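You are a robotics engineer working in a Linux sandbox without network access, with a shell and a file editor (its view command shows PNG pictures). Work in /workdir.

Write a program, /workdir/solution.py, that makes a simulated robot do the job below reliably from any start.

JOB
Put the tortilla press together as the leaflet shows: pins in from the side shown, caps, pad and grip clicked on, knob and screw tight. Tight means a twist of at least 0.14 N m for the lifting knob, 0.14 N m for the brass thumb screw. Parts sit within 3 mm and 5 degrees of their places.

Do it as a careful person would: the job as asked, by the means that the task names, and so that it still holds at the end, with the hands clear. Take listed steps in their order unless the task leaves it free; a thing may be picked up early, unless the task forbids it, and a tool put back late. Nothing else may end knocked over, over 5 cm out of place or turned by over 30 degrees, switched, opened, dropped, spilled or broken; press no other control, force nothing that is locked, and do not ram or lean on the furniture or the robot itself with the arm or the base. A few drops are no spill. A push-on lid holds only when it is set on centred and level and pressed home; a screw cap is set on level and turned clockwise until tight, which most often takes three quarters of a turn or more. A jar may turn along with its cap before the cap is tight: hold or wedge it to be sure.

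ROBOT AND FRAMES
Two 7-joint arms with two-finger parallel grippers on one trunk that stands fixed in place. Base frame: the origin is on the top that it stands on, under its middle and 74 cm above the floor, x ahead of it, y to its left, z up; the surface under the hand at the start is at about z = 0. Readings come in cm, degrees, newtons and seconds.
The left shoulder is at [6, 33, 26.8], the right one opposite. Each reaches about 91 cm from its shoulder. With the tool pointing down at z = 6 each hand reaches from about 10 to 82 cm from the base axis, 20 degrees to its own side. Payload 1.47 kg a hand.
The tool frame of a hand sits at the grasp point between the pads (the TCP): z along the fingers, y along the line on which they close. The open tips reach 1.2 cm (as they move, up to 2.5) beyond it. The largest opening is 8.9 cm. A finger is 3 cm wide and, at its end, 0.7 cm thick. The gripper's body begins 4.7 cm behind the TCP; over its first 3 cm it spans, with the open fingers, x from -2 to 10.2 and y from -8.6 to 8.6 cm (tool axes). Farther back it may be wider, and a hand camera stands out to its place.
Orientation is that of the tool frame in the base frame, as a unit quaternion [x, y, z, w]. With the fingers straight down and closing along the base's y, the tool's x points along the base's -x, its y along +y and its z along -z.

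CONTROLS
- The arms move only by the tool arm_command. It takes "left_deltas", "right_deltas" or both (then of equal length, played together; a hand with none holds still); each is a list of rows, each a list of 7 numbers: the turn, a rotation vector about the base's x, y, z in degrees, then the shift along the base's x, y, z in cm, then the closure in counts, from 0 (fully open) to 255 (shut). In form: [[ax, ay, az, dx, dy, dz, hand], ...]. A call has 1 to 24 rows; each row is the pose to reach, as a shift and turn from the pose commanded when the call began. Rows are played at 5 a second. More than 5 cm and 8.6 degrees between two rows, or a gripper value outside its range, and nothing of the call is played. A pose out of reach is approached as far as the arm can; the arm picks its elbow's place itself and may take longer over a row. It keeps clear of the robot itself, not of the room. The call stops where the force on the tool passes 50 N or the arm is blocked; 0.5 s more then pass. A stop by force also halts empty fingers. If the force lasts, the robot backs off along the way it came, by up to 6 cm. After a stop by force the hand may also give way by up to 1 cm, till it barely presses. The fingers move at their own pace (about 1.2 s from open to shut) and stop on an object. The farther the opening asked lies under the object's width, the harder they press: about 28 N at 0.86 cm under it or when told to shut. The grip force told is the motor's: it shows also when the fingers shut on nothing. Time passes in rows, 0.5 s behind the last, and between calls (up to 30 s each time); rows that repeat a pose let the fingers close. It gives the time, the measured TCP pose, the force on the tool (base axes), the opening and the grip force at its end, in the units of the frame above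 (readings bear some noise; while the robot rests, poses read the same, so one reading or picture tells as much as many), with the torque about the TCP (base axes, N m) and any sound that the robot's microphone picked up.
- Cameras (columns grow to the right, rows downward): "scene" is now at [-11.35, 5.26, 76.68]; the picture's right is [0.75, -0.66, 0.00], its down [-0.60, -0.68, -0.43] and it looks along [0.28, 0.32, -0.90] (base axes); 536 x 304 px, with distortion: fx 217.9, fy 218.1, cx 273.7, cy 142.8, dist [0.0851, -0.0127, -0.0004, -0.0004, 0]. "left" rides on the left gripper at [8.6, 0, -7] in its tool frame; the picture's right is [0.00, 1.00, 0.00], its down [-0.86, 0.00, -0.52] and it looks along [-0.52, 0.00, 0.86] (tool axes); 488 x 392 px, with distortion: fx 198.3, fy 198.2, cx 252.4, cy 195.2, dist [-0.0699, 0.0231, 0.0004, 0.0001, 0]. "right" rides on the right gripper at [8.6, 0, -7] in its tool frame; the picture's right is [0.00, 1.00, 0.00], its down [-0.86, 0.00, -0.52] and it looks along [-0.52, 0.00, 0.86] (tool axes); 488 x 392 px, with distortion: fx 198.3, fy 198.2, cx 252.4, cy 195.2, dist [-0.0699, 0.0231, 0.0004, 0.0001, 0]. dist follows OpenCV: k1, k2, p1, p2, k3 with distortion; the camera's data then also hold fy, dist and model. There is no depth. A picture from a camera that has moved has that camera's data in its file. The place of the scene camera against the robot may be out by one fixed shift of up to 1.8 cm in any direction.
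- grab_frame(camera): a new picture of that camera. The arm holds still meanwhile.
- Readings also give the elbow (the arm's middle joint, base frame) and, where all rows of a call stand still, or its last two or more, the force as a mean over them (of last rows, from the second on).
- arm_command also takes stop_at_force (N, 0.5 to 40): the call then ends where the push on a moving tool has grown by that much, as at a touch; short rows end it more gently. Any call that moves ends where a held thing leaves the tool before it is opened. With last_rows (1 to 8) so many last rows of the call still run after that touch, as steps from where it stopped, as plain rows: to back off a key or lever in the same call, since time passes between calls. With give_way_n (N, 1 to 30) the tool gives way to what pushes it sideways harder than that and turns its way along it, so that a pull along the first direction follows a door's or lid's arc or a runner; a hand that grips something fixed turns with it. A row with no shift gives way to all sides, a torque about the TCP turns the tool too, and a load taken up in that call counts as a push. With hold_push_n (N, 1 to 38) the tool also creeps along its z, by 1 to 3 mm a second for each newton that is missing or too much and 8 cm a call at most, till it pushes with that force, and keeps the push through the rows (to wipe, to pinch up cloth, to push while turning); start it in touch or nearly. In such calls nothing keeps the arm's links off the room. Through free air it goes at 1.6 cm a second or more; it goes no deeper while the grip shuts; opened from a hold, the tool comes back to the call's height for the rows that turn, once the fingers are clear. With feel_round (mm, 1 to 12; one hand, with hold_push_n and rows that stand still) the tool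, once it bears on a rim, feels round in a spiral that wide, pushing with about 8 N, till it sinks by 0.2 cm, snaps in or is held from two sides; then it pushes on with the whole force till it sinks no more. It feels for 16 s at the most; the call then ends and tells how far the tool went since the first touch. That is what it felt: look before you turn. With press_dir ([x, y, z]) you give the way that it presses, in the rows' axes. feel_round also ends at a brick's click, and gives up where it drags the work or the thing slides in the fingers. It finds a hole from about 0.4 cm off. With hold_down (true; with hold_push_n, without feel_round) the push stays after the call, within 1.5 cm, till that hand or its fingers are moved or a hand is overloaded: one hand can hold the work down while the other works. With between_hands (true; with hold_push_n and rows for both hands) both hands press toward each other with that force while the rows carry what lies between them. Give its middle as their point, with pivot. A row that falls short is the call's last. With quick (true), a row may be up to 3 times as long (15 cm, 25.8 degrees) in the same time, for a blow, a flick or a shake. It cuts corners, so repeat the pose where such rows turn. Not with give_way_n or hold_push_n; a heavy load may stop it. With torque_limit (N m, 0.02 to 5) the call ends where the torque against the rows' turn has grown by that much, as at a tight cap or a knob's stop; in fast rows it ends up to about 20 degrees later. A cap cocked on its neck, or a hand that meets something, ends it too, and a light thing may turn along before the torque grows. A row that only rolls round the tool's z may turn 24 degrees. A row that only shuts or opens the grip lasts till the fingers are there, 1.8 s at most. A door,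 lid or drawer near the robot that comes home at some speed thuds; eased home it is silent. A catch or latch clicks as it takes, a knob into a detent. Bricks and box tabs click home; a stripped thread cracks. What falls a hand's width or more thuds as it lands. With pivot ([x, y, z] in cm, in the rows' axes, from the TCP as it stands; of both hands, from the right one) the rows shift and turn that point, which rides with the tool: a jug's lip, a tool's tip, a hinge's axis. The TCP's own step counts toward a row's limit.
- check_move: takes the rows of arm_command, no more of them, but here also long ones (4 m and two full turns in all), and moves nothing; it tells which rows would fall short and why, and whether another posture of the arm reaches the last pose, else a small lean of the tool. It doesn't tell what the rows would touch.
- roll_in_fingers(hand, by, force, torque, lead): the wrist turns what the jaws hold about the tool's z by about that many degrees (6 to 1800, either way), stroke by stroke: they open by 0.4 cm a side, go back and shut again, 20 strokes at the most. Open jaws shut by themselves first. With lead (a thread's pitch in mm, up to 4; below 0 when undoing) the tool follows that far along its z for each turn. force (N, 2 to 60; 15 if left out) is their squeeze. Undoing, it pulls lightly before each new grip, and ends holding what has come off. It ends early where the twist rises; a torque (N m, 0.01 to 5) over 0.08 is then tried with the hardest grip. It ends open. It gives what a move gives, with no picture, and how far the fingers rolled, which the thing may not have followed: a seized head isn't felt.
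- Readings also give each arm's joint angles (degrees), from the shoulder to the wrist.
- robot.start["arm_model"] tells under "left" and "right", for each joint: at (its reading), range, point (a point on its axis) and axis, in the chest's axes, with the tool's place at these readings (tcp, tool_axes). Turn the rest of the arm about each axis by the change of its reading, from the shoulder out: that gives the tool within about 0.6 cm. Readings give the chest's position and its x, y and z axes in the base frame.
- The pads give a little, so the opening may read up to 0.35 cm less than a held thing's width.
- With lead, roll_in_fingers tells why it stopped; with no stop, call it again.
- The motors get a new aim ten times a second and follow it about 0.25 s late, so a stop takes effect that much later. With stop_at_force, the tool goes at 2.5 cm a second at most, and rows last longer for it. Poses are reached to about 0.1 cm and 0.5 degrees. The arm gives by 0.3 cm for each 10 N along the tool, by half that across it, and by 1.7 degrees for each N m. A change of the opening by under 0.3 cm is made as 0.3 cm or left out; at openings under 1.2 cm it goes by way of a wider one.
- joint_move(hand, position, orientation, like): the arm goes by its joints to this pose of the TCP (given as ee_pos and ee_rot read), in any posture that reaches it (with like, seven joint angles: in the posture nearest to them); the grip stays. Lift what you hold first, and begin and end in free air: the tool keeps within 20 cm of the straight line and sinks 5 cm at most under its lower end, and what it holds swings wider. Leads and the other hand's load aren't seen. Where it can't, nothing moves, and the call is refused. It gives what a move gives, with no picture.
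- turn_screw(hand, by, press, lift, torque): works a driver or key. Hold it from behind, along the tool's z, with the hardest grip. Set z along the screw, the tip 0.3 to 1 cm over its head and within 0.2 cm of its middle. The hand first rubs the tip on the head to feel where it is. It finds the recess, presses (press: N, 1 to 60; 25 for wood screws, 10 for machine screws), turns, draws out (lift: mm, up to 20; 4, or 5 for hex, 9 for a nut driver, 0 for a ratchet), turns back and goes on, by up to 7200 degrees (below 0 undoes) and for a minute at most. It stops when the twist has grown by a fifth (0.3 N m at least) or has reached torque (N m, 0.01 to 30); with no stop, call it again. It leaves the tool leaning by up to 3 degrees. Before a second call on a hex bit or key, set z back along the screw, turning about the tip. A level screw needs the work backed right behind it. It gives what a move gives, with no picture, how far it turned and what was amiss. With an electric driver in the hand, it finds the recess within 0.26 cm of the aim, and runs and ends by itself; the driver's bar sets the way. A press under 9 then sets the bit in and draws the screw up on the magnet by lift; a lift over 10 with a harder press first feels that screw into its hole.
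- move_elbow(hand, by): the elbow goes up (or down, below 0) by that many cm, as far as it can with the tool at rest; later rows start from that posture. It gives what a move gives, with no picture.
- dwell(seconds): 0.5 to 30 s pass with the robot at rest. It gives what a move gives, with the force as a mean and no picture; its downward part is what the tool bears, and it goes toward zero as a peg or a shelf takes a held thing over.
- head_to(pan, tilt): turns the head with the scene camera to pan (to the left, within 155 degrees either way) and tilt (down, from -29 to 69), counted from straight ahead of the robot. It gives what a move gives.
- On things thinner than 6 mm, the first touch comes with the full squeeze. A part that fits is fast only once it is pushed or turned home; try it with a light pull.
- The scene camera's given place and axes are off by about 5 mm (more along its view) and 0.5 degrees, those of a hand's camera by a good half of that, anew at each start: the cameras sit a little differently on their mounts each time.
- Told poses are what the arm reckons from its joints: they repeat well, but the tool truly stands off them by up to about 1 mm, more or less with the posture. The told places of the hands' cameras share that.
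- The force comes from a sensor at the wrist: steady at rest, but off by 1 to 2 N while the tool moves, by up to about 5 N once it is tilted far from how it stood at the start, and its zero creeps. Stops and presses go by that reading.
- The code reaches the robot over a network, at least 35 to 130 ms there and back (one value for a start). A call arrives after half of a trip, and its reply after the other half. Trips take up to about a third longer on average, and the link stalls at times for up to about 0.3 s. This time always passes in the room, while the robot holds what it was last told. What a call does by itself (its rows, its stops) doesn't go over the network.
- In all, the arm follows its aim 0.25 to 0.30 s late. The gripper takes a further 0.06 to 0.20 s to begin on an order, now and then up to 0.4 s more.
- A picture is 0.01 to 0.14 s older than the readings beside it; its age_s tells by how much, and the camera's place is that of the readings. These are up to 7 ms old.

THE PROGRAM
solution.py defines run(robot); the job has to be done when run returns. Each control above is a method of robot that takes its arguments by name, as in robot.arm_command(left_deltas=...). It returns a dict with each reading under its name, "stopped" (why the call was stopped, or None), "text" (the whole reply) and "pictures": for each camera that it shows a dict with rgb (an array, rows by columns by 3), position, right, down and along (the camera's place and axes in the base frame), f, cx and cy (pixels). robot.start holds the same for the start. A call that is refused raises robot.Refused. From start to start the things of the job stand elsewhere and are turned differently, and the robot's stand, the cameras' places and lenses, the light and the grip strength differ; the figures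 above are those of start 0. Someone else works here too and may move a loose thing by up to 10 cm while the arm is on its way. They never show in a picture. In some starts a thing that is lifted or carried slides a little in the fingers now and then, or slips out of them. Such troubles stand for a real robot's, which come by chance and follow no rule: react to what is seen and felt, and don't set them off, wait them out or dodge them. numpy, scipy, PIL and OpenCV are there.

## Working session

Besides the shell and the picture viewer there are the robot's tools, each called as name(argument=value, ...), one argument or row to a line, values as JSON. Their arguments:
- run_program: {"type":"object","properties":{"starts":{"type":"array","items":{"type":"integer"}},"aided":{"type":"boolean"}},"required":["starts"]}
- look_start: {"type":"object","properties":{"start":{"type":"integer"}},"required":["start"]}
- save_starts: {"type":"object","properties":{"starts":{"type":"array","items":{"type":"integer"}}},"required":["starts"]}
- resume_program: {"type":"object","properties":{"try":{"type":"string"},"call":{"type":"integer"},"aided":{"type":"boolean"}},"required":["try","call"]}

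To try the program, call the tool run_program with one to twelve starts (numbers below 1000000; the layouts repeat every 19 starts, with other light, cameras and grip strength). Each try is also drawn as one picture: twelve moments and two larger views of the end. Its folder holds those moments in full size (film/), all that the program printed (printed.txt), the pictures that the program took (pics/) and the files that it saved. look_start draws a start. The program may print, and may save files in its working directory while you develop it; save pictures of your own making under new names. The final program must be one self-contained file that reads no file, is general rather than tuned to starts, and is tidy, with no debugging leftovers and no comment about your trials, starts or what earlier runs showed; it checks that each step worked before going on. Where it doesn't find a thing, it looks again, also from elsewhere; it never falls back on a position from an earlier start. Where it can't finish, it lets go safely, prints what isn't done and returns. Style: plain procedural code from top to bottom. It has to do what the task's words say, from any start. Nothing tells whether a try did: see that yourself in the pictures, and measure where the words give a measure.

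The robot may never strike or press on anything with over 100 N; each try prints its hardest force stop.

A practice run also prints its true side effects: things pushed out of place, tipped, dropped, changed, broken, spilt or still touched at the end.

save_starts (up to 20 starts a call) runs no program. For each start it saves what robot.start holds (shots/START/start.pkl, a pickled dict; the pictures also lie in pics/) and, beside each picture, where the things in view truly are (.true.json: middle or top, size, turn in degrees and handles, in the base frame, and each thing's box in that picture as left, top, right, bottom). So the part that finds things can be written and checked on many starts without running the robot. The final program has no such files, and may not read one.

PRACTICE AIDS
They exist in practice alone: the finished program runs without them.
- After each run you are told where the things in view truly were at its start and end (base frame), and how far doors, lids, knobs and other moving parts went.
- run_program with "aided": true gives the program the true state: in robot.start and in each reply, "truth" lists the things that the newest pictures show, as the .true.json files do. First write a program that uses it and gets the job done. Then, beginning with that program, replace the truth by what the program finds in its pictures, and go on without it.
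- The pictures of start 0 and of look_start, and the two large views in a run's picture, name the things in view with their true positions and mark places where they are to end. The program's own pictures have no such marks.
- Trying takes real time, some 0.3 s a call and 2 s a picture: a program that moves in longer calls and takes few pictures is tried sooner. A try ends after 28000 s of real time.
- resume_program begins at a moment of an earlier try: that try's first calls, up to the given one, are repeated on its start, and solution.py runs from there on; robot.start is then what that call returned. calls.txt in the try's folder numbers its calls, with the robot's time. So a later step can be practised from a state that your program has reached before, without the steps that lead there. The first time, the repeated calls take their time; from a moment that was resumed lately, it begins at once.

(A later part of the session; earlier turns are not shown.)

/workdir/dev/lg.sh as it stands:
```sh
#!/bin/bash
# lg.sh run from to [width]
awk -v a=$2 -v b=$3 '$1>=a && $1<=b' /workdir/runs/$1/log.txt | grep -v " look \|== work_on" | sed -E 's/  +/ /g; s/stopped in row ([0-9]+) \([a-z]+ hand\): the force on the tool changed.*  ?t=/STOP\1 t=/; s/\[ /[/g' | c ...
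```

run_program(
  starts=[17,29,21,36,31,33,43,38,44,49,20,23],
  aided=true,
)

```text
start 17: the program ran to its end; ended at 1457 s after 614 calls; force stops 0; side effects: none; picture: runs/038_start17/film.png
truly, at the start (base frame, cm): press base middle [24.0, 48.0, 2.4], turned -104.0 degrees; press liner middle [42.7, 70.6, 1.2], turned -97.0 degrees; top plate middle [21.3, 73.4, 1.6], turned 12.0 degrees; press lever middle [34.7, 32.0, 3.3], turned -94.0 degrees; hinge pin middle [24.0, 23.3, 2.1], turned 176.0 degrees; hinge pin middle [28.9, 23.0, 2.1], turned 176.0 degrees; pin cap middle [23.6, 16.3, 1.6], turned 176.0 degrees; pin cap middle [28.6, 15.9, 1.6], turned 176.0 degrees; lever pad middle [14.8, 29.5, 0.7], turned -68.0 degrees; lifting knob middle [7.2, 17.1, 1.5], turned 71.0 degrees; brass thumb screw middle [50.5, 20.7, 0.9], turned 67.0 degrees; lever grip middle [41.2, 24.9, 1.9], turned -94.0 degrees; cheese cube middle [42.0, 1.3, 1.7], turned -82.0 degrees; cheese cube middle [35.5, 1.3, 1.7], turned -90.0 degrees; sausage slice middle [42.0, 7.3, 1.5], turned -82.0 degrees; sausage slice middle [35.5, 7.3, 1.5], turned -90.0 degrees
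truly, at the end (base frame, cm): press base middle [30.3, 50.9, 2.4], turned -94.0 degrees; press liner middle [30.1, 49.4, 3.4], turned -95.0 degrees; top plate middle [31.6, 50.8, 4.0], turned -94.0 degrees; press lever middle [29.8, 50.9, 4.9], turned -94.0 degrees; hinge pin middle [20.7, 52.0, 3.5], turned 176.0 degrees; hinge pin middle [39.8, 50.6, 3.6], turned 176.0 degrees; pin cap middle [20.4, 47.8, 3.6], turned 176.0 degrees; pin cap middle [39.5, 46.3, 3.6], turned 176.0 degrees; lever pad middle [30.2, 50.9, 5.4], turned -9.0 degrees; lifting knob middle [28.3, 56.1, 5.2], turned -107.0 degrees; brass thumb screw middle [27.6, 46.1, 4.8], turned -105.0 degrees; lever grip middle [37.1, 50.4, 6.8], turned -94.0 degrees; ranch pot middle [21.5, -34.0, 2.0], turned -90.0 degrees; steel pick middle [22.3, -21.0, 5.8], turned -90.0 degrees; steel pick middle [22.3, -17.0, 5.8], turned -90.0 degrees; narrow tasting plate middle [39.0, -36.2, 0.4], turned -90.0 degrees
[157 294] back cap: the back cap has not clicked
[182 346] back cap: the back cap has not clicked
[205 396] back cap: the back cap has not clicked
[229 447] back cap: the back cap has not clicked
[506 1213] front cap: the base has been moved
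[614 1457] The press is put together.
[614 1457] cpu 156

start 29: the program ran to its end; ended at 1382 s after 580 calls; force stops 0; side effects: none; picture: runs/038_start29/film.png
truly, at the start (base frame, cm): press base middle [26.1, 24.6, 2.4], turned -92.0 degrees; press liner middle [43.0, 49.0, 1.2], turned -89.0 degrees; top plate middle [19.9, 48.9, 1.6], turned -162.0 degrees; press lever middle [32.7, 11.5, 3.3], turned -90.0 degrees; hinge pin middle [22.6, 2.2, 2.1], turned -180.0 degrees; hinge pin middle [27.6, 2.2, 2.1], turned -180.0 degrees; pin cap middle [22.6, -4.9, 1.6], turned 180.0 degrees; pin cap middle [27.6, -4.9, 1.6], turned 180.0 degrees; lever pad middle [17.9, 5.3, 0.7], turned -3.0 degrees; lifting knob middle [43.6, 24.9, 1.5], turned -126.0 degrees; brass thumb screw middle [51.4, -3.1, 1.3], turned 124.0 degrees; lever grip middle [39.7, 4.9, 1.9], turned -90.0 degrees; parts board middle [34.0, 4.0, 2.6], turned -90.0 degrees; sausage slice middle [42.0, -12.7, 1.5], turned -82.0 degrees; sausage slice middle [35.5, -12.7, 1.5], turned -90.0 degrees; sausage slice middle [29.0, -12.7, 1.5], turned -98.0 degrees
truly, at the end (base frame, cm): press base middle [33.1, 34.6, 2.4], turned -64.0 degrees; press liner middle [33.8, 33.0, 3.4], turned -64.0 degrees; top plate middle [34.4, 35.3, 4.0], turned -66.0 degrees; press lever middle [32.7, 34.3, 4.9], turned -64.0 degrees; hinge pin middle [24.2, 30.7, 3.5], turned -154.0 degrees; pin cap middle [26.1, 26.9, 3.6], turned -154.0 degrees; lever pad middle [33.0, 34.7, 5.4], turned -6.0 degrees; lifting knob middle [29.0, 38.4, 5.2], turned -75.0 degrees; brass thumb screw middle [33.1, 29.3, 4.8], turned 173.0 degrees; lever grip middle [39.3, 37.4, 6.8],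 turned -64.0 degrees; steel pick middle [22.3, -37.0, 5.8], turned -90.0 degrees; steel pick middle [22.3, -41.0, 5.8], turned -90.0 degrees; steel pick middle [22.3, -33.0, 5.8], turned -90.0 degrees; pick rest middle [22.5, -37.0, 1.3], turned -90.0 degrees; skewer stand middle [37.5, -37.0, 1.5], turned -90.0 degrees; ranch pot middle [21.5, -54.0, 2.0], turned -90.0 degrees
[163 295] back cap: the back cap has not clicked
[255 589] knob: the base has been moved
[319 854] plate: the base has been moved
[329 880] plate: the base has been moved
[339 904] plate: the base has been moved
[491 1174] plate: the base has been moved
[526 1252] plate: the base has been moved
[536 1277] plate: the base has been moved
[546 1302] plate: the base has been moved
[556 1327] plate: the base has been moved
[580 1382] The press is put together.
[580 1382] cpu 231

start 21: the program ran to its end; ended at 1364 s after 573 calls; force stops 0; side effects: none; picture: runs/038_start21/film.png
truly, at the start (base frame, cm): press base middle [27.3, 28.8, 2.4], turned 102.0 degrees; press liner middle [39.7, 51.9, 1.2], turned -97.0 degrees; top plate middle [15.4, 52.4, 1.6], turned 141.0 degrees; press lever middle [36.3, 12.0, 3.3], turned -89.0 degrees; hinge pin middle [26.2, 2.6, 2.1], turned -179.0 degrees; hinge pin middle [31.2, 2.6, 2.1], turned -179.0 degrees; pin cap middle [26.4, -4.5, 1.6], turned -179.0 degrees; pin cap middle [31.4, -4.4, 1.6], turned -179.0 degrees; lever pad middle [52.4, -10.4, 0.7], turned 86.0 degrees; lifting knob middle [19.1, 8.4, 1.5], turned 16.0 degrees; brass thumb screw middle [45.0, 28.5, 1.3], turned -1.0 degrees; lever grip middle [43.3, 5.5, 1.9], turned -89.0 degrees; parts board middle [37.6, 4.6, 2.6], turned -89.0 degrees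; sausage slice middle [42.0, -12.7, 1.5], turned -82.0 degrees; sausage slice middle [35.5, -12.7, 1.5], turned -90.0 degrees; cheese cube middle [42.0, -18.7, 1.7], turned -82.0 degrees
truly, at the end (base frame, cm): press base middle [36.2, 37.2, 2.4], turned 118.0 degrees; press liner middle [35.4, 38.4, 3.4], turned 118.0 degrees; top plate middle [35.0, 36.6, 4.0], turned 117.0 degrees; press lever middle [36.6, 37.4, 4.9], turned 118.0 degrees; hinge pin middle [44.9, 41.3, 3.5], turned -153.0 degrees; hinge pin middle [27.9, 32.4, 3.6], turned -153.0 degrees; pin cap middle [43.0, 45.1, 3.5], turned -153.0 degrees; lever pad middle [36.3, 37.2, 5.4], turned 109.0 degrees; lifting knob middle [40.5, 33.8, 5.2], turned 100.0 degrees; brass thumb screw middle [36.0, 42.7, 4.8], turned 71.0 degrees; lever grip middle [30.1, 34.0, 6.8], turned 118.0 degrees; steel pick middle [22.3, -37.0, 5.8], turned -90.0 degrees; steel pick middle [22.3, -41.0, 5.8], turned -90.0 degrees; steel pick middle [22.3, -33.0, 5.8], turned -90.0 degrees; pick rest middle [22.5, -37.0, 1.3], turned -90.0 degrees; skewer stand middle [37.5, -37.0, 1.5], turned -90.0 degrees
[35 86] liner: the liner or its seat has shifted
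[79 163] plate: the base has been moved
[85 174] plate: the base can't be found
[120 244] plate: the base has been moved
[126 255] plate: the base can't be found
[347 926] screw: the base has been moved
[467 1160] grip: the grip has slipped out of the fingers
[573 1364] The press is put together.
[573 1364] cpu 175

start 36: the program ran to its end; ended at 1154 s after 495 calls; force stops 0; side effects: none; picture: runs/038_start36/film.png
truly, at the start (base frame, cm): press base middle [24.0, 48.0, 2.4], turned -104.0 degrees; press liner middle [42.7, 70.6, 1.2], turned -97.0 degrees; top plate middle [21.4, 73.4, 1.6], turned 12.0 degrees; press lever middle [34.7, 31.9, 3.3], turned -94.0 degrees; hinge pin middle [24.0, 23.3, 2.1], turned 176.0 degrees; hinge pin middle [29.0, 23.0, 2.1], turned 176.0 degrees; pin cap middle [23.6, 16.2, 1.6], turned 176.0 degrees; pin cap middle [28.6, 15.9, 1.6], turned 176.0 degrees; lever pad middle [14.8, 29.5, 0.7], turned -68.0 degrees; lifting knob middle [7.2, 17.1, 1.5], turned 71.0 degrees; brass thumb screw middle [50.5, 20.7, 0.9], turned 67.0 degrees; lever grip middle [41.2, 24.8, 1.9], turned -94.0 degrees; press leaflet middle [63.4, 47.5, 13.3], turned -90.0 degrees; cheese cube middle [42.0, 1.3, 1.7], turned -82.0 degrees; cheese cube middle [35.5, 1.3, 1.7], turned -90.0 degrees; sausage slice middle [42.0, 7.3, 1.5], turned -82.0 degrees
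truly, at the end (base frame, cm): press base middle [31.5, 48.7, 2.4], turned -102.0 degrees; top plate middle [32.9, 48.4, 4.0], turned -102.0 degrees; press lever middle [31.0, 48.7, 4.9], turned -101.0 degrees; hinge pin middle [22.1, 51.0, 3.5], turned 168.0 degrees; hinge pin middle [40.9, 47.1, 3.5], turned 168.0 degrees; pin cap middle [21.2, 46.9, 3.5], turned 168.0 degrees; lever pad middle [31.4, 48.7, 5.4], turned 1.0 degrees; lifting knob middle [30.3, 54.0, 5.2], turned -154.0 degrees; brass thumb screw middle [28.2, 44.3, 4.8], turned 163.0 degrees; lever grip middle [38.2, 47.3, 6.8], turned -101.0 degrees; ranch pot middle [21.5, -34.0, 2.0], turned -90.0 degrees; steel pick middle [22.3, -21.0, 5.8], turned -90.0 degrees; steel pick middle [22.3, -17.0, 5.8], turned -90.0 degrees; narrow tasting plate middle [39.0, -36.2, 0.4], turned -90.0 degrees; rubber pad middle [22.4, 68.4, 0.1], turned -93.0 degrees; steel pick middle [22.3, -13.0, 5.8], turned -90.0 degrees
[141 243] back cap: the back pin has slid back
[495 1154] The press is put together.
[495 1154] cpu 97

start 31: the program ran to its end; ended at 1096 s after 453 calls; force stops 0; side effects: none; picture: runs/038_start31/film.png
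truly, at the start (base frame, cm): press base middle [17.2, 59.1, 2.4], turned 169.0 degrees; press liner middle [40.9, 76.2, 1.2], turned -84.0 degrees; top plate middle [18.7, 86.7, 1.6], turned 110.0 degrees; press lever middle [32.7, 41.5, 3.3], turned -90.0 degrees; hinge pin middle [22.6, 32.2, 2.1], turned -180.0 degrees; hinge pin middle [27.6, 32.2, 2.1], turned -180.0 degrees; pin cap middle [22.6, 25.1, 1.6], turned 180.0 degrees; pin cap middle [27.6, 25.1, 1.6], turned 180.0 degrees; lever pad middle [11.9, 42.6, 0.7], turned -22.0 degrees; lifting knob middle [39.5, 53.5, 1.5], turned 118.0 degrees; brass thumb screw middle [21.9, 18.7, 1.3], turned 163.0 degrees; lever grip middle [39.7, 34.8, 1.9], turned -90.0 degrees; skewer leaflet middle [63.4, -7.0, 13.3], turned -90.0 degrees; cheese cube middle [42.0, 11.3, 1.7], turned -82.0 degrees; skewer stand middle [37.5, -7.0, 1.5], turned -90.0 degrees; cheese cube middle [35.5, 11.3, 1.7], turned -90.0 degrees
truly, at the end (base frame, cm): press base middle [17.9, 62.1, 2.4], turned 168.0 degrees; press liner middle [16.4, 62.5, 3.4], turned 169.0 degrees; top plate middle [17.7, 60.6, 4.0], turned 168.0 degrees; press lever middle [18.0, 62.5, 4.9], turned 168.0 degrees; hinge pin middle [20.3, 71.4, 3.5], turned -103.0 degrees; hinge pin middle [16.3, 52.6, 3.5], turned -102.0 degrees; pin cap middle [16.1, 72.3, 3.6], turned -103.0 degrees; lever pad middle [18.0, 62.1, 5.4], turned -22.0 degrees; lifting knob middle [23.3, 63.2, 5.2], turned -176.0 degrees; brass thumb screw middle [13.6, 65.3, 4.8], turned 79.0 degrees; lever grip middle [16.5, 55.4, 6.8], turned 168.0 degrees; ranch pot middle [21.5, -24.0, 2.0], turned -90.0 degrees; rubber pad middle [23.7, 81.3, 0.1], turned -87.0 degrees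; narrow tasting plate middle [39.0, -26.2, 0.4], turned -90.0 degrees; steel pick middle [22.3, -11.0, 5.8], turned -90.0 degrees; steel pick middle [22.3, -7.0, 5.8], turned -90.0 degrees
[202 379] knob: the knob is not where it was
[453 1095] The press is put together.
[453 1095] cpu 100

start 33: the program ran to its end; ended at 1859 s after 968 calls; force stops 0; side effects: none; picture: runs/038_start33/film.png
truly, at the start (base frame, cm): press base middle [20.2, 59.0, 2.4], turned -74.0 degrees; press liner middle [42.6, 83.2, 1.2], turned -99.0 degrees; top plate middle [15.2, 83.5, 1.6], turned 125.0 degrees; press lever middle [33.7, 41.9, 3.3], turned -86.0 degrees; hinge pin middle [24.2, 31.9, 2.1], turned -176.0 degrees; hinge pin middle [29.2, 32.2, 2.1], turned -176.0 degrees; pin cap middle [24.8, 24.9, 1.6], turned -176.0 degrees; pin cap middle [29.8, 25.2, 1.6], turned -176.0 degrees; lever pad middle [9.1, 18.4, 0.7], turned -137.0 degrees; lifting knob middle [40.4, 66.7, 1.5], turned 74.0 degrees; brass thumb screw middle [16.7, 29.5, 1.3], turned 176.0 degrees; lever grip middle [41.1, 35.7, 1.9], turned -86.0 degrees; cheese cube middle [42.0, 11.3, 1.7], turned -82.0 degrees; cheese cube middle [35.5, 11.3, 1.7], turned -90.0 degrees; steel pick middle [22.3, -3.0, 5.8], turned -90.0 degrees; cheese cube middle [29.0, 11.3, 1.7], turned -98.0 degrees
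truly, at the end (base frame, cm): press base middle [20.1, 59.0, 2.4], turned -74.0 degrees; top plate middle [21.6, 59.4, 4.0], turned -74.0 degrees; press lever middle [19.7, 58.9, 4.9], turned -75.0 degrees; hinge pin middle [29.3, 62.0, 3.5], turned 16.0 degrees; pin cap middle [30.4, 57.9, 3.5], turned -164.0 degrees; lifting knob middle [16.6, 63.1, 5.2], turned 80.0 degrees; lever grip middle [42.1, 63.5, 1.1], turned -30.0 degrees; ranch pot middle [21.5, -24.0, 2.0], turned -90.0 degrees; rubber pad middle [19.8, 78.9, 0.1], turned -104.0 degrees; narrow tasting plate middle [39.0, -26.2, 0.4], turned -90.0 degrees; steel pick middle [22.3, -11.0, 5.8], turned -90.0 degrees; steel pick middle [22.3, -7.0, 5.8], turned -90.0 degrees
[66 124] plate: the plate has turned in the fingers
[305 796] lever: the lever has slipped out of the fingers
[320 822] lever: the lever lies askew
[412 974] grip: the grip is not where it was
[467 1066] grip: the grip does not go in
[494 1105] grip: the grip does not go in
[520 1143] grip: the grip does not go in
[573 1235] grip: the grip does not go in
[600 1275] grip: the grip does not go in
[627 1315] grip: the grip does not go in
[682 1410] grip: the grip does not go in
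[708 1449] grip: the grip does not go in
[733 1487] grip: the grip does not go in
[793 1585] grip: the grip does not go in
[824 1628] grip: the grip does not go in
[853 1671] grip: the grip does not go in
[907 1763] grip: the grip does not go in
[933 1802] grip: the grip does not go in
[958 1840] grip: the grip does not go in
[968 1858] Not done: grip
[968 1858] cpu 143

start 43: the program ran to its end; ended at 1040 s after 426 calls; force stops 0; side effects: none; picture: runs/038_start43/film.png
truly, at the start (base frame, cm): press base middle [35.5, 47.5, 2.4], turned 180.0 degrees; press liner middle [43.0, 73.4, 1.2], turned -90.0 degrees; top plate middle [10.6, 63.7, 1.6], turned -65.0 degrees; press lever middle [34.6, 30.5, 3.3], turned -87.0 degrees; hinge pin middle [24.9, 20.6, 2.1], turned -177.0 degrees; hinge pin middle [29.9, 20.8, 2.1], turned -177.0 degrees; pin cap middle [25.4, 13.5, 1.6], turned -177.0 degrees; pin cap middle [30.4, 13.8, 1.6], turned -177.0 degrees; lever pad middle [22.7, 44.9, 0.7], turned 10.0 degrees; lifting knob middle [35.8, 18.8, 2.3], turned 94.0 degrees; brass thumb screw middle [52.0, 16.9, 1.3], turned -136.0 degrees; lever grip middle [41.9, 24.2, 1.9], turned -87.0 degrees; cheese cube middle [42.0, 1.3, 1.7], turned -82.0 degrees; sausage slice middle [42.0, 7.3, 1.5], turned -82.0 degrees; cheese cube middle [35.5, 1.3, 1.7], turned -90.0 degrees; sausage slice middle [35.5, 7.3, 1.5], turned -90.0 degrees
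truly, at the end (base frame, cm): press base middle [35.5, 47.6, 2.4], turned 180.0 degrees; press liner middle [34.0, 47.6, 3.4], turned 180.0 degrees; top plate middle [35.5, 46.2, 4.0], turned -180.0 degrees; press lever middle [35.5, 48.1, 4.9], turned 180.0 degrees; hinge pin middle [35.9, 57.2, 3.5], turned 90.0 degrees; hinge pin middle [35.9, 38.0, 3.5], turned 90.0 degrees; pin cap middle [31.7, 57.3, 3.6], turned 90.0 degrees; lever pad middle [35.5, 47.7, 5.4], turned 22.0 degrees; lifting knob middle [40.5, 49.9, 5.2], turned 176.0 degrees; brass thumb screw middle [30.5, 49.9, 4.8], turned -68.0 degrees; lever grip middle [35.4, 40.8, 6.8], turned 180.0 degrees; ranch pot middle [21.5, -34.0, 2.0], turned -90.0 degrees; steel pick middle [22.3, -21.0, 5.8], turned -90.0 degrees; steel pick middle [22.3, -17.0, 5.8], turned -90.0 degrees; narrow tasting plate middle [39.0, -36.2, 0.4], turned -90.0 degrees; steel pick middle [22.3, -13.0, 5.8], turned -90.0 degrees
[153 281] pad: the fingers did not close on the pad
[426 1040] The press is put together.
[426 1040] cpu 81

start 38: the program ran to its end; ended at 1030 s after 441 calls; force stops 0; side effects: none; picture: runs/038_start38/film.png
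truly, at the start (base frame, cm): press base middle [36.5, 37.1, 2.4], turned -92.0 degrees; press liner middle [38.5, 61.9, 1.2], turned -91.0 degrees; top plate middle [8.0, 56.4, 1.6], turned -99.0 degrees; press lever middle [25.1, 21.9, 3.3], turned -96.0 degrees; hinge pin middle [14.0, 13.7, 2.1], turned 174.0 degrees; hinge pin middle [19.0, 13.2, 2.1], turned 174.0 degrees; pin cap middle [13.4, 6.6, 1.6], turned 174.0 degrees; pin cap middle [18.4, 6.1, 1.6], turned 174.0 degrees; lever pad middle [51.8, 4.6, 0.7], turned -106.0 degrees; lifting knob middle [46.7, 9.8, 1.5], turned -9.0 degrees; brass thumb screw middle [23.5, 9.1, 2.1], turned 122.0 degrees; lever grip middle [31.4, 14.6, 1.9], turned -96.0 degrees; sausage slice middle [42.0, -2.7, 1.5], turned -82.0 degrees; cheese cube middle [42.0, -8.7, 1.7], turned -82.0 degrees; sausage slice middle [35.5, -2.7, 1.5], turned -90.0 degrees; cheese cube middle [35.5, -8.7, 1.7], turned -90.0 degrees
truly, at the end (base frame, cm): press base middle [36.5, 37.0, 2.4], turned -91.0 degrees; press liner middle [36.6, 35.6, 3.4], turned -92.0 degrees; top plate middle [37.9, 37.1, 4.0], turned -92.0 degrees; press lever middle [36.1, 37.0, 4.9], turned -91.0 degrees; hinge pin middle [26.9, 37.7, 3.5], turned 178.0 degrees; pin cap middle [26.8, 33.5, 3.5], turned 178.0 degrees; lever pad middle [36.5, 37.1, 5.4], turned -67.0 degrees; lifting knob middle [34.5, 42.2, 5.2], turned -144.0 degrees; brass thumb screw middle [34.1, 32.2, 4.8], turned -119.0 degrees; lever grip middle [43.4, 36.9, 6.8], turned -91.0 degrees; steel pick middle [22.3, -31.0, 5.8], turned -90.0 degrees; steel pick middle [22.3, -27.0, 5.8], turned -90.0 degrees; steel pick middle [22.3, -23.0, 5.8], turned -90.0 degrees; ranch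 pot middle [21.5, -44.0, 2.0], turned -90.0 degrees; pick rest middle [22.5, -27.0, 1.3], turned -90.0 degrees; skewer stand middle [37.5, -27.0, 1.5], turned -90.0 degrees
[441 1030] The press is put together.
[441 1030] cpu 97

start 44: the program ran to its end; ended at 1158 s after 492 calls; force stops 0; side effects: none; picture: runs/038_start44/film.png
truly, at the start (base frame, cm): press base middle [34.6, 30.3, 2.4], turned -93.0 degrees; press liner middle [41.2, 53.5, 1.2], turned 20.0 degrees; top plate middle [13.1, 52.6, 1.6], turned -100.0 degrees; press lever middle [35.3, 11.7, 3.3], turned -88.0 degrees; hinge pin middle [25.4, 2.0, 2.1], turned -178.0 degrees; hinge pin middle [30.4, 2.2, 2.1], turned -178.0 degrees; pin cap middle [25.7, -5.1, 1.6], turned -178.0 degrees; pin cap middle [30.7, -4.9, 1.6], turned -178.0 degrees; lever pad middle [49.3, 18.1, 0.7], turned 160.0 degrees; lifting knob middle [13.1, 10.5, 1.5], turned -124.0 degrees; brass thumb screw middle [34.8, 3.8, 2.1], turned -4.0 degrees; lever grip middle [42.5, 5.2, 1.9], turned -88.0 degrees; parts board middle [36.8, 4.2, 2.6], turned -88.0 degrees; sausage slice middle [42.0, -12.7, 1.5], turned -82.0 degrees; sausage slice middle [35.5, -12.7, 1.5], turned -90.0 degrees; cheese cube middle [42.0, -18.7, 1.7], turned -82.0 degrees
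truly, at the end (base frame, cm): press base middle [34.6, 30.3, 2.4], turned -94.0 degrees; press liner middle [34.5, 28.8, 3.4], turned -93.0 degrees; top plate middle [36.1, 30.3, 4.0], turned -94.0 degrees; press lever middle [34.1, 30.2, 4.9], turned -93.0 degrees; hinge pin middle [25.0, 31.3, 3.5], turned 177.0 degrees; pin cap middle [24.7, 27.1, 3.5], turned 178.0 degrees; pin cap middle [43.9, 25.6, 3.5], turned 176.0 degrees; lever pad middle [34.6, 30.4, 5.4], turned 102.0 degrees; lifting knob middle [32.8, 35.5, 5.2], turned -24.0 degrees; brass thumb screw middle [32.0, 25.6, 4.8], turned 14.0 degrees; lever grip middle [41.4, 29.8, 6.8], turned -94.0 degrees; steel pick middle [22.3, -37.0, 5.8], turned -90.0 degrees; steel pick middle [22.3, -41.0, 5.8], turned -90.0 degrees; steel pick middle [22.3, -33.0, 5.8], turned -90.0 degrees; pick rest middle [22.5, -37.0, 1.3], turned -90.0 degrees; skewer stand middle [37.5, -37.0, 1.5], turned -90.0 degrees
[456 1088] back pin: the back pin is not on its seat
[492 1158] The press is put together.
[492 1158] cpu 109

start 49: the program ran to its end; ended at 2116 s after 892 calls; force stops 0; side effects: none; picture: runs/038_start49/film.png
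truly, at the start (base frame, cm): press base middle [25.5, 18.3, 2.4], turned -102.0 degrees; press liner middle [41.3, 41.6, 1.2], turned -66.0 degrees; top plate middle [20.8, 39.9, 1.6], turned 2.0 degrees; press lever middle [35.0, 2.5, 3.3], turned -85.0 degrees; hinge pin middle [25.7, -7.8, 2.1], turned -175.0 degrees; hinge pin middle [30.7, -7.3, 2.1], turned -175.0 degrees; pin cap middle [26.5, -14.8, 1.6], turned -175.0 degrees; pin cap middle [31.4, -14.3, 1.6], turned -175.0 degrees; lever pad middle [50.1, -3.9, 1.5], turned -179.0 degrees; lifting knob middle [20.2, -24.9, 1.5], turned 137.0 degrees; brass thumb screw middle [43.1, -17.4, 1.2], turned 11.0 degrees; lever grip middle [42.6, -3.5, 1.9], turned -85.0 degrees; sausage slice middle [42.0, -22.7, 1.5], turned -82.0 degrees; sausage slice middle [35.5, -22.7, 1.5], turned -90.0 degrees; cheese cube middle [42.0, -28.7, 1.7], turned -82.0 degrees; cheese cube middle [35.5, -28.7, 1.7], turned -90.0 degrees
truly, at the end (base frame, cm): press base middle [31.2, 17.6, 2.4], turned -101.0 degrees; press liner middle [31.0, 16.2, 3.4], turned -101.0 degrees; top plate middle [32.7, 17.3, 4.0], turned -102.0 degrees; press lever middle [30.8, 17.7, 4.9], turned -101.0 degrees; hinge pin middle [21.9, 19.9, 3.5], turned 168.0 degrees; pin cap middle [21.0, 15.8, 3.5], turned 169.0 degrees; lever pad middle [31.2, 17.6, 5.4], turned 80.0 degrees; lifting knob middle [30.1, 23.0, 5.2], turned -111.0 degrees; brass thumb screw middle [28.1, 13.2, 4.8], turned -83.0 degrees; lever grip middle [38.0, 16.3, 6.8], turned -101.0 degrees; steel pick middle [22.3, -43.0, 5.8], turned -90.0 degrees; steel pick middle [22.3, -47.0, 5.8], turned -90.0 degrees; steel pick middle [22.3, -51.0, 5.8], turned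 -90.0 degrees; cheese cube middle [29.0, -28.7, 1.7], turned -98.0 degrees; pick rest middle [22.5, -47.0, 1.3], turned -90.0 degrees; cheese cube middle [35.5, -28.7, 1.7], turned -90.0 degrees
[53 117] liner: the liner is not where it was
[189 342] pad: the pad is not on its seat
[333 898] screw: the base has been moved
[392 1016] front pin: the base has been moved
[399 1028] front pin: the base can't be found
[475 1188] front cap: the base has been moved
[492 1240] front cap: the base has been moved
[509 1291] front cap: the base has been moved
[578 1432] plate: the base has been moved
[616 1522] plate: the base has been moved
[653 1602] plate: the base has been moved
[692 1684] plate: the base has been moved
[729 1765] plate: the base has been moved
[764 1841] plate: the base has been moved
[801 1921] plate: the base has been moved
[836 1999] plate: the base has been moved
[892 2116] The press is put together.
[892 2116] cpu 430

start 20: the program ran to its end; ended at 1030 s after 440 calls; force stops 0; side effects: none; picture: runs/038_start20/film.png
truly, at the start (base frame, cm): press base middle [30.2, 26.7, 2.4], turned -85.0 degrees; press liner middle [40.4, 49.4, 1.2], turned -92.0 degrees; top plate middle [19.5, 47.5, 1.6], turned 9.0 degrees; press lever middle [28.8, 10.9, 3.3], turned -93.0 degrees; hinge pin middle [18.1, 2.2, 2.1], turned 177.0 degrees; hinge pin middle [23.1, 1.9, 2.1], turned 177.0 degrees; pin cap middle [17.7, -4.9, 1.6], turned 177.0 degrees; pin cap middle [22.7, -5.2, 1.6], turned 177.0 degrees; lever pad middle [47.5, 19.0, 0.7], turned -90.0 degrees; lifting knob middle [48.2, -0.8, 1.5], turned 64.0 degrees; brass thumb screw middle [28.3, -4.5, 2.1], turned 139.0 degrees; lever grip middle [35.3, 3.8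, 1.9], turned -93.0 degrees; press leaflet middle [62.8, 25.3, 13.3], turned -91.0 degrees; sausage slice middle [42.0, -12.7, 1.5], turned -82.0 degrees; sausage slice middle [35.5, -12.7, 1.5], turned -90.0 degrees; cheese cube middle [42.0, -18.7, 1.7], turned -82.0 degrees
truly, at the end (base frame, cm): press base middle [33.2, 26.8, 2.4], turned -94.0 degrees; press liner middle [33.1, 25.3, 3.4], turned -94.0 degrees; top plate middle [34.5, 26.8, 4.0], turned -94.0 degrees; press lever middle [32.7, 26.9, 4.9], turned -94.0 degrees; hinge pin middle [23.6, 27.9, 3.5], turned 176.0 degrees; pin cap middle [23.3, 23.6, 3.5], turned 177.0 degrees; lever pad middle [33.1, 26.9, 5.4], turned -12.0 degrees; lifting knob middle [31.2, 32.0, 5.2], turned 125.0 degrees; brass thumb screw middle [30.5, 22.1, 4.8], turned 178.0 degrees; lever grip middle [40.0, 26.4, 6.8], turned -94.0 degrees; steel pick middle [22.3, -37.0, 5.8], turned -90.0 degrees; steel pick middle [22.3, -41.0, 5.8], turned -90.0 degrees; steel pick middle [22.3, -33.0, 5.8], turned -90.0 degrees; pick rest middle [22.5, -37.0, 1.3], turned -90.0 degrees; skewer stand middle [37.5, -37.0, 1.5], turned -90.0 degrees; ranch pot middle [21.5, -54.0, 2.0], turned -90.0 degrees
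[440 1030] The press is put together.
[440 1030] cpu 95

start 23: the program ran to its end; ended at 1270 s after 543 calls; force stops 0; side effects: none; picture: runs/038_start23/film.png
truly, at the start (base frame, cm): press base middle [37.0, 27.6, 2.4], turned 74.0 degrees; press liner middle [45.0, 50.4, 1.2], turned 90.0 degrees; top plate middle [23.3, 52.1, 1.6], turned 134.0 degrees; press lever middle [31.7, 11.8, 3.3], turned -92.0 degrees; hinge pin middle [21.2, 2.9, 2.1], turned 178.0 degrees; hinge pin middle [26.2, 2.7, 2.1], turned 178.0 degrees; pin cap middle [21.0, -4.2, 1.6], turned 178.0 degrees; pin cap middle [26.0, -4.4, 1.6], turned 178.0 degrees; lever pad middle [36.4, -4.2, 1.5], turned -50.0 degrees; lifting knob middle [12.1, 0.8, 1.5], turned -13.0 degrees; brass thumb screw middle [51.4, -8.2, 1.3], turned -174.0 degrees; lever grip middle [38.4, 4.9, 1.9], turned -92.0 degrees; sausage slice middle [42.0, -12.7, 1.5], turned -82.0 degrees; parts board middle [32.7, 4.3, 2.6], turned -92.0 degrees; sausage slice middle [35.5, -12.7, 1.5], turned -90.0 degrees; cheese cube middle [42.0, -18.7, 1.7], turned -82.0 degrees
truly, at the end (base frame, cm): press base middle [38.1, 27.5, 2.4], turned 80.0 degrees; press liner middle [38.4, 28.9, 3.4], turned 79.0 degrees; top plate middle [36.7, 27.7, 4.0], turned 80.0 degrees; press lever middle [38.6, 27.4, 4.9], turned 80.0 degrees; hinge pin middle [47.5, 25.3, 3.5], turned 169.0 degrees; hinge pin middle [28.6, 28.8, 3.5], turned 170.0 degrees; pin cap middle [48.3, 29.5, 3.6], turned 168.0 degrees; lever pad middle [38.1, 27.4, 5.4], turned -113.0 degrees; lifting knob middle [39.4, 22.1, 5.2], turned 20.0 degrees; brass thumb screw middle [41.2, 32.0, 4.8], turned -134.0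 degrees; lever grip middle [31.4, 28.7, 6.8], turned 80.0 degrees; steel pick middle [22.3, -37.0, 5.8], turned -90.0 degrees; steel pick middle [22.3, -41.0, 5.8], turned -90.0 degrees; steel pick middle [22.3, -33.0, 5.8], turned -90.0 degrees; pick rest middle [22.5, -37.0, 1.3], turned -90.0 degrees; skewer stand middle [37.5, -37.0, 1.5], turned -90.0 degrees
[72 138] plate: the base has been moved
[78 148] plate: the base can't be found
[111 213] plate: the base has been moved
[117 223] plate: the base can't be found
[148 286] plate: the base has been moved
[154 296] plate: the base can't be found
[468 1126] front cap: the front pin has slid back
[543 1270] The press is put together.
[543 1270] cpu 142
```

```bash
cd /workdir; dev/lg.sh 038_start33 296 470 210 | cut -c1-210 | grep -v "roomier\|make_room\|way_to_shove" | head -150
```

```text
 296 782.9 push left 0.06 lim 10 at [31.5 41.72 8.78]
 296 782.9 deliver lever
 298 785.8 travelled left [20.64 49.29 15.68] x-164.3 z[0. -0. -1.] q[-87. -63. 38. 167. 35. 74. 117.]
 300 787.3 travelled left [17.69 58.3 15.18] x-164.8 z[0. 0. -1.] q[-103. -42. 38. 159. 29. 59. 106.]
 301 787.3 load share 0.74 n5 moved [-0.01 0. 0.67] turned [0. -0.1 0.1] ERR [-0.18 -0.02 0.07] yaw 0.1 TAKEN ERR [-0.19 -0.03 0.75] yaw 0.2 s0 0.53
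 301 787.3 refit base True share 0.78 col 0.42 [20.21 59. 0. ] x-73.9 z[0. 0. 1.] ERR [0.01 0. 0.24] yaw 0.1
 302 790.2 push left 0.06 lim 6 at [17.76 58.27 12.34]
 303 790.2 refit base True share 0.77 col 0.41 [20.22 59. 0. ] x-74.0 z[0. 0. 1.] ERR [0.02 0. 0.24] yaw -0.0
 304 794.1 push left 0.05 lim 3 at [17.81 58.36 10.86]
 305 794.1 . arm_c l [17.77, 58.35, 9.92] F [-0.2 -0.2 2.9] gap 0.0 stopped in row 7 (left hand): the held thing left the tool; the comman t=795.7
 305 795.7 LOSE lever has slipped out of the fingers marks 0
 305 795.7 PRINT lever: the lever has slipped out of the fingers
 305 795.7 find lever
 307 797.1 . joint l [17.77, 58.35, 17.98] F [0.2 0.4 0.2] gap 0.0 t=798.7
 309 804.1 travelled left [22.7 63.79 20.34] x60.0 z[-0.09 -0.16 -0.98] q[-38. -14. -22. 133. -5. 70. 3.]
 311 806.5 travelled left [17.1 63.74 20.3 ] x119.7 z[0.09 -0.15 -0.98] q[-51. -23. -22. 141. -1. 66. 49.]
 313 811.0 travelled left [25.47 59. 20.37] x0.2 z[-0.17 0.01 -0.99] q[-25. -24. -21. 142. -17. 68. -37.]
 314 811.0 refit lever True share 0.79 col 0.24 [11.09 56.47 3.46] x-69.3 z[-0. -0. 1.] ERR [0.02 0.03 -0.09] yaw -0.3
 316 819.5 travelled left [21.1 61.44 13.17] x-164.2 z[-0.17 -0.05 -0.98] q[-56. -15. -2. 148. -9. 54. 144.]
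 318 820.8 travelled left [18.19 58.45 14.05] x-163.8 z[-0.17 -0.04 -0.98] q[-57. -25. -3. 155. -10. 57. 143.]
 320 822.2 refit base True share 0.81 col 0.60 [20.2 59.03 0. ] x-74.0 z[0. 0. 1.] ERR [-0. 0.03 0.24] yaw 0.0
 320 822.2 refit lever True share 0.77 col 0.24 [11.12 56.46 3.63] x-69.1 z[0. -0. 1.] ERR [0.05 0.04 0.05] yaw -0.1
 320 822.2 PRINT lever: the lever lies askew
 320 822.2 fetch lever
 320 822.2 way_to_seat left cost 1.0 start-tool [17.68 58.94 8.91] x-159.1 z[-0. 0. -1.] goal-tool [17.68 58.34 8.9 ] x-164.1 z[0. 0. -1.]
 321 824.8 travelled left [17.7 58.88 16.95] x-159.4 z[-0.01 0. -1. ] q[-58. -34. -7. 157. -5. 57. 140.]
 322 824.8 loose lever mark 1.12 [11.06 56.44 3.54] x-69.0 z[0. -0.02 1. ] ERR [-0.02 0.03 0.01] yaw 0.0
 324 826.1 loose lever mark 1.08 [11.08 56.46 3.55] x-69.0 z[0.01 -0.01 1. ] ERR [0. 0.05 -0.01] yaw -0.0
 325 828.3 push left 0.05 lim 6 at [17.62 58.85 8.86]
 326 829.7 closed on lever gap 1.40 at [17.63 58.87 8.87] x-159.0 z[-0.01 0.02 -1. ]
 327 831.1 push left 0.06 lim 10 at [17.6 58.85 10.32]
 327 831.1 deliver lever
 329 833.8 travelled left [20.71 49.36 15.66] x-164.1 z[-0. -0. -1.] q[-50. -51. 2. 169. 1. 63. 147.]
 331 835.3 travelled left [17.62 58.31 15.22] x-163.9 z[0. -0. -1.] q[-58. -34. -8. 160. -5. 54. 135.]
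 332 835.3 load share 0.81 n5 moved [-0.08 0. -0. ] turned [0. -0. 0.] ERR [0.06 0.05 -0.05] yaw 0.1 TAKEN ERR [-0.01 0.03 -0.05] yaw 0.1 s0 0.81
 332 835.3 refit base True share 0.75 col 0.44 [20.2 59.01 0. ] x-74.0 z[0. 0. 1.] ERR [-0. 0.01 0.24] yaw 0.0
 333 838.7 push left 0.04 lim 6 at [17.65 58.29 11.74]
 334 838.7 refit base True share 0.74 col 0.40 [20.2 59.01 0. ] x-74.0 z[0. 0. 1.] ERR [-0. 0.01 0.24] yaw 0.0
 335 842.7 push left 0.09 lim 3 at [17.69 58.33 10.25]
 336 845.1 push left 0.08 lim 5 at [17.58 58.26 8.88]
 338 847.6 let go
 339 849.0 travelled left [18.16 58.42 13.1 ] x-164.4 z[-0.17 -0.04 -0.98] q[-58. -24. -2. 156. -9. 55. 142.]
 341 850.1 travelled left [18.06 58.49 14.1 ] x-164.0 z[-0.17 -0.05 -0.98] q[-58. -25. -2. 155. -9. 58. 142.]
 343 851.1 refit base True share 0.81 col 0.63 [20.19 59.02 0. ] x-74.0 z[0. 0. 1.] ERR [-0.01 0.02 0.24] yaw -0.0
 343 851.1 refit lever True share 0.87 col 0.23 [10.89 56.42 3.58] x-74.5 z[0. -0. 1.] ERR [-0.01 -0.01 -0.02] yaw 0.5
 343 851.1 fetch front pin
 343 851.1 way_to_seat left cost 3.9 start-tool [24.24 36.5 3.97] x-86.0 z[-0.17 -0.01 -0.98] goal-tool [9.62 61.03 5.5 ] x-74.1 z[0. -0. -1.]
 346 862.4 travelled left [24.26 36.49 11.96] x-85.9 z[-0.17 -0.01 -0.98] q[17. -50. -29. 170. -23. 69. -76.]
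 348 863.2 refit board True share 0.99 col 0.77 [35.54 34.37 0. ] x-86.0 z[0. 0. 1.] ERR [0.04 -0.13 0. ] yaw -0.0
 348 863.2 loose front pin mark 1.47 [24.62 27.4 2.1 ] x97.9 z[-0.08 1. -0. ] ERR [0.04 0.03 -0. ] tilt 90/90
 350 864.5 loose front pin mark 1.18 [24.63 27.41 2.1 ] x95.6 z[-0.08 1. -0. ] ERR [0.05 0.05 -0. ] tilt 90/90
 351 866.6 push left 0.09 lim 6 at [24.15 36.44 3.96]
 355 870.9 closed on front pin gap 1.59 at [24.21 36.53 3.97] x-84.9 z[-0.17 -0.02 -0.98]
 356 872.5 push left 0.08 lim 10 at [24.14 36.56 5.5 ]
 356 872.5 deliver front pin
 359 877.8 travelled left [7.62 68.4 9.01] x-73.9 z[0. -0. -1.] q[-8. -39. -80. 147. -51. 54. -124.]
 360 877.8 load share 0.70 n5 moved [-0. 0.03 -0. ] turned [-0. 0. 0.2] ERR [-0.04 0. 0.01] tilt 90/90 TAKEN ERR [-0.01 0.01 0.01] tilt 90/90 s0 0.70
 360 877.8 refit base True share 0.74 col 0.58 [20.15 59.02 0. ] x-74.3 z[0. 0. 1.] ERR [-0.05 0.02 0.24] yaw -0.3
 361 880.4 push left 0.09 lim 6 at [7.5 68.54 5.52]
 362 880.4 refit base True share 0.72 col 0.53 [20.14 59.04 0. ] x-74.2 z[0. 0. 1.] ERR [-0.06 0.04 0.24] yaw -0.2
 364 884.6 push left 0.08 lim 6 at [7.93 67.05 5.47]
 365 888.6 push left 0.07 lim 6 at [9.6 61.02 5.5 ]
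 367 891.2 let go
 369 892.8 . joint l [9.64, 60.91, 17.9] F [-0.2 0.1 0.2] gap 2.73 t=894.6
 370 895.8 travelled left [9.84 61.15 10.13] x-74.7 z[-0.17 -0.05 -0.98] q[-79. -21. 2. 160. -11. 46. -144.]
 372 896.8 refit base True share 0.77 col 0.50 [20.16 59.06 0. ] x-74.4 z[0. 0. 1.] ERR [-0.04 0.06 0.24] yaw -0.4
 372 896.8 refit front pin True share 0.63 col 0.39 [12.13 52.24 3.59] x105.5 z[-0.27 0.96 -0.01] ERR [0.01 0.02 0.05] tilt 91/90
 372 896.8 out_of_seat front pin -0.11
 372 896.8 fetch front cap
 372 896.8 way_to_seat left cost 8.1 start-tool [25.26 22.9 3.67] x94.0 z[-0.17 -0.01 -0.98] goal-tool [13.21 51.07 5.57] x105.9 z[-0.33 -0.09 -0.94]
 372 896.8 way_by_table left cost 13.9 start-tool [25.26 22.83 3.67] x94.0 z[-0.17 -0.01 -0.98] goal-tool [36.05 51.77 2.89] x30.0 z[-0. 0. -1.] cpu 2.9
 374 907.0 travelled left [25.28 22.95 11.68] x94.0 z[-0.17 -0.01 -0.98] q[-41. -72. 62. 161. 54. 90. 70.]
 376 908.0 refit board True share 0.85 col 0.43 [35.54 34.53 0. ] x-86.3 z[0. 0. 1.] ERR [0.04 0.03 0. ] yaw -0.3
 376 908.0 loose front cap mark 1.82 [24.69 25.75 1.6 ] x93.6 z[0.06 -1. 0. ] ERR [-0.06 -0.04 -0. ] tilt 90/90
 378 909.7 loose front cap mark 2.02 [24.69 25.72 1.6 ] x94.5 z[0.07 -1. 0. ] ERR [-0.05 -0.06 0. ] tilt 90/90
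 380 913.2 push left 0.06 lim 6 at [25.28 23. 3.64]
 381 914.6 closed on front cap gap 1.59 at [25.27 23. 3.64] x93.8 z[-0.18 -0.01 -0.98]
 382 916.2 push left 0.05 lim 10 at [25.28 23.02 5.09]
 382 916.2 deliver front cap
 384 920.0 travelled left [13.61 49.4 9.03] x105.8 z[-0.33 -0.09 -0.94] q[-68. -36. 18. 171. -2. 59. 53.]
 385 920.0 load share 0.81 n5 moved [-0.11 -0.01 -0. ] turned [0. 0. -0.] ERR [-0.06 -0.1 -0.12] tilt 90/87 TAKEN ERR [-0.08 0. -0.12] tilt 90/87 s0 0.81
 385 920.0 refit base True share 0.69 col 0.71 [20.16 59.01 0. ] x-74.0 z[0. 0. 1.] ERR [-0.04 0.01 0.24] yaw 0.0
 386 923.3 push left 0.11 lim 6 at [13.65 49.4 5.64]
 387 923.3 refit base True share 0.65 col 0.45 [20.19 58.97 0. ] x-74.2 z[0. 0. 1.] ERR [-0.01 -0.03 0.24] yaw -0.2 cpu 1.8
 389 929.3 push left 0.07 lim 6 at [13.22 51.03 5.54]
 391 931.9 let go
 394 937.1 travelled left [11.49 55.18 10.41] x16.3 z[-0.21 -0.01 -0.98] q[-60. -35. -8. 169. -20. 53. -37.]
 396 938.9 refit base True share 0.57 col 0.76 [20.13 59.02 0. ] x-74.3 z[0. 0. 1.] ERR [-0.07 0.02 0.24] yaw -0.3 cpu 1.1
 396 938.9 refit front cap True share 0.81 col 0.74 [11.74 53.49 3.54] x106.9 z[0.28 -0.96 0. ] ERR [-0.01 0.03 0.04] tilt 90/90
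 396 938.9 out_of_seat front cap 0.03
 396 938.9 refit front pin True share 0.89 col 0.59 [12.03 52.39 3.61] x105.8 z[-0.27 0.96 -0.01] ERR [-0.11 -0.03 0.09] tilt 90/90
 396 938.9 out_of_seat front pin 0.08
 399 944.9 push left 0.05 lim 6 at [11.44 55.28 5.31]
 400 944.9 . arm_c l [11.54, 55.53, 5.09] F [-1.4 1.3 8.1] gap 8.96 t=946.9
 401 946.9 . arm_c l [11.77, 55.89, 4.78] F [1.5 4.1 16.6] gap 8.99 t=948.9
 402 948.9 . arm_c l [11.8, 56.01, 4.69] F [-3.4 2.5 25.9] gap 8.96 t=950.8
 403 950.8 . arm_c l [11.91, 55.75, 5.19] F [7.5 -8.7 29.4] gap 7.97 ['heard: snap'] t=957.6
 404 957.6 . arm_c l [11.86, 55.68, 5.55] F [9.7 4.1 0.9] gap 7.59 t=959.6
 406 962.6 fetch grip
 406 962.6 way_to_seat left cost 3.5 start-tool [41.24 35.4 3.87] x-176.3 z[-0.01 0.17 -0.98] goal-tool [26.65 60.9 8.85] x-164.2 z[-0. -0. -1.]
 408 970.7 travelled left [41.22 35.49 11.86] x-176.3 z[-0.01 0.17 -0.98] q[5. -12. -4. 149. -16. 44. -164.]
 410 972.3 refit board True share 0.92 col 0.61 [35.42 34.51 0. ] x-86.0 z[0. 0. 1.] ERR [-0.08 0.01 0. ] yaw -0.0
 410 972.3 loose grip mark 1.81 [37.23 35.5 1.9 ] x4.0 z[1. 0.07 -0. ] ERR [0.02 0.06 -0. ] tilt 90/90
 412 973.6 LOSE grip is not where it was marks 0.26
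 412 973.6 PRINT grip: the grip is not where it was
 412 973.6 find grip
 415 981.0 travelled left [46.75 35.78 20.25] x0.1 z[-0.17 -0. -0.98] q[-3. -2. -0. 122. -0. 70. -3.]
 417 983.5 travelled left [43.91 40.57 20.36] x59.9 z[-0.09 -0.15 -0.98] q[-10. -9. -5. 130. 7. 66. 42.]
 419 987.9 travelled left [43.83 30.89 20.35] x-60.0 z[-0.08 0.15 -0.99] q[6. -11. 1. 132. -8. 65. -48.]
 420 987.9 search grip mark 1.78 [38.18 35.76 1.83] x175.4 z[-1. -0.04 0. ] ERR [-0.22 0.02 -0.07] tilt 90/90 cpu 3.4
 421 993.9 travelled left [38.37 35.67 11.44] x-0.0 z[-0.17 -0. -0.98] q[-3. -10. -2. 146. -1. 54. -4.]
 423 996.3 travelled left [36.34 39.12 11.47] x60.0 z[-0.09 -0.15 -0.98] q[-15. -15. -0. 152. 9. 51. 38.]
 425 1000.8 travelled left [36.3 32.07 11.53] x-60.0 z[-0.09 0.15 -0.98] q[5. -18. 2. 154. -10. 50. -47.]
 426 1000.8 search grip mark 1.56 [38.09 35.77 1.88] x-0.1 z[-1. -0.04 -0. ] ERR [-0.3 0.01 -0.03] tilt 90/90 cpu 4.4
 426 1000.8 fetch grip
 426 1000.8 way_to_seat left cost 1.2 start-tool [34.15 35.61 3.57] x2.2 z[0. 0. -1.] goal-tool [26.65 60.9 8.55] x-164.2 z[-0. -0. -1.]
 427 1008.3 travelled left [34.16 35.61 11.55] x2.2 z[0. 0.01 -1. ] q[-6. -28. 2. 163. 0. 44. -3.]
 428 1008.3 loose grip mark 1.76 [38.01 35.78 1.87] x0.4 z[-1. -0.04 -0. ] ERR [-0.38 0.02 -0.03] tilt 90/90
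 430 1009.6 loose grip mark 1.60 [38.01 35.78 1.87] x0.2 z[-1. -0.04 -0. ] ERR [-0.39 0.02 -0.04] tilt 90/90
 431 1011.7 push left 0.09 lim 6 at [34.01 35.6 3.49]
 435 1016.2 closed on grip gap 1.81 at [34.06 35.68 3.61] x2.1 z[-0. 0. -1.]
 436 1017.6 push left 0.04 lim 10 at [34.08 35.65 5.1 ]
 436 1017.6 deliver grip
 439 1026.2 travelled left [34.28 63.06 12.09] x-164.1 z[0. 0. -1.] q[-44. -2. -3. 138. -0. 43. 149.]
 440 1026.2 load share 0.62 n5 moved [0.01 -0.01 0. ] turned [-0. -0. 0.] ERR [0.43 0.14 -0.16] tilt 90/94 TAKEN ERR [0.43 0.15 -0.16] tilt 90/94 s0 0.62
 440 1026.2 refit base True share 0.78 col 0.86 [20.24 58.99 0. ] x-73.8 z[0. 0. 1.] ERR [0.04 -0.01 0.24] yaw 0.2
 440 1026.2 refit lever True share 0.88 col 0.13 [10.9 56.44 3.61] x-74.5 z[-0. -0. 1.] ERR [-0.01 0. 0.06] yaw 0.5
 441 1028.7 push left 0.07 lim 6 at [34.27 62.89 8.6 ]
 442 1028.7 refit base True share 0.77 col 0.84 [20.24 58.99 0. ] x-73.8 z[0. 0. 1.] ERR [0.04 -0.01 0.24] yaw 0.2
 442 1028.7 refit lever True share 0.90 col 0.10 [10.91 56.44 3.62] x-74.6 z[-0. -0. 1.] ERR [-0. 0. 0.08] yaw 0.4
 446 1031.9 . arm_c l [33.87, 62.9, 9.08] F [0.9 0.1 -0.3] gap 1.81 STOP10 t=1034.4
 447 1034.4 . arm_c l [33.81, 62.88, 9.16] F [1.8 0.5 -0.1] gap 1.81 STOP6 t=1036.2
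 447 1036.2 push left 1.58 lim 10 at [33.81 62.88 9.16]
 451 1039.3 . arm_c l [33.87, 62.78, 9.3] F [1.4 0.1 -0.2] gap 1.81 STOP9 t=1041.8
 452 1041.8 . arm_c l [33.83, 62.81, 9.44] F [2. 0.4 -0.2] gap 1.81 STOP7 t=1043.7
 452 1043.7 push left 1.57 lim 10 at [33.83 62.81 9.44]
 456 1046.9 . arm_c l [33.92, 62.89, 8.53] F [1.8 0.1 0. ] gap 1.81 STOP10 t=1049.3
 457 1049.3 . arm_c l [33.92, 62.88, 8.53] F [2.6 0.1 0. ] gap 1.81 STOP6 t=1051.2
 457 1051.2 push left 1.61 lim 10 at [33.92 62.88 8.53]
 461 1054.1 . arm_c l [33.91, 62.62, 9.04] F [1.7 0.1 -0.2] gap 1.81 STOP9 t=1056.5
 462 1056.5 . arm_c l [33.88, 62.65, 9.17] F [1.8 0.2 -0.2] gap 1.81 STOP7 t=1058.4
 462 1058.4 push left 1.59 lim 10 at [33.88 62.65 9.17]
 465 1060.6 . arm_c l [33.8, 63.08, 9.03] F [1.2 -0.2 -0.5] gap 1.81 STOP9 t=1063.0
 466 1063.0 . arm_c l [33.79, 63.08, 9.18] F [1.8 0.3 -0.1] gap 1.81 STOP7 t=1064.9
 466 1064.9 push left 1.61 lim 10 at [33.79 63.08 9.18]
 467 1066.1 PRINT grip: the grip does not go in
 467 1066.1 deliver grip
 469 1068.3 travelled left [34.3 62.95 12.11] x-164.3 z[0.01 -0. -1. ] q[-42. -2. -5. 138. 0. 43. 149.]
 470 1068.3 load share 0.63 n5 moved [0.01 -0. 0. ] turned [0. -0. 0.] ERR [0.36 0.13 -0.14] tilt 90/94 TAKEN ERR [0.36 0.13 -0.14] tilt 90/94 s0 0.63
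 470 1068.3 refit base True share 0.78 col 0.87 [20.24 58.98 0. ] x-73.8 z[0. 0. 1.] ERR [0.04 -0.02 0.24] yaw 0.2
```

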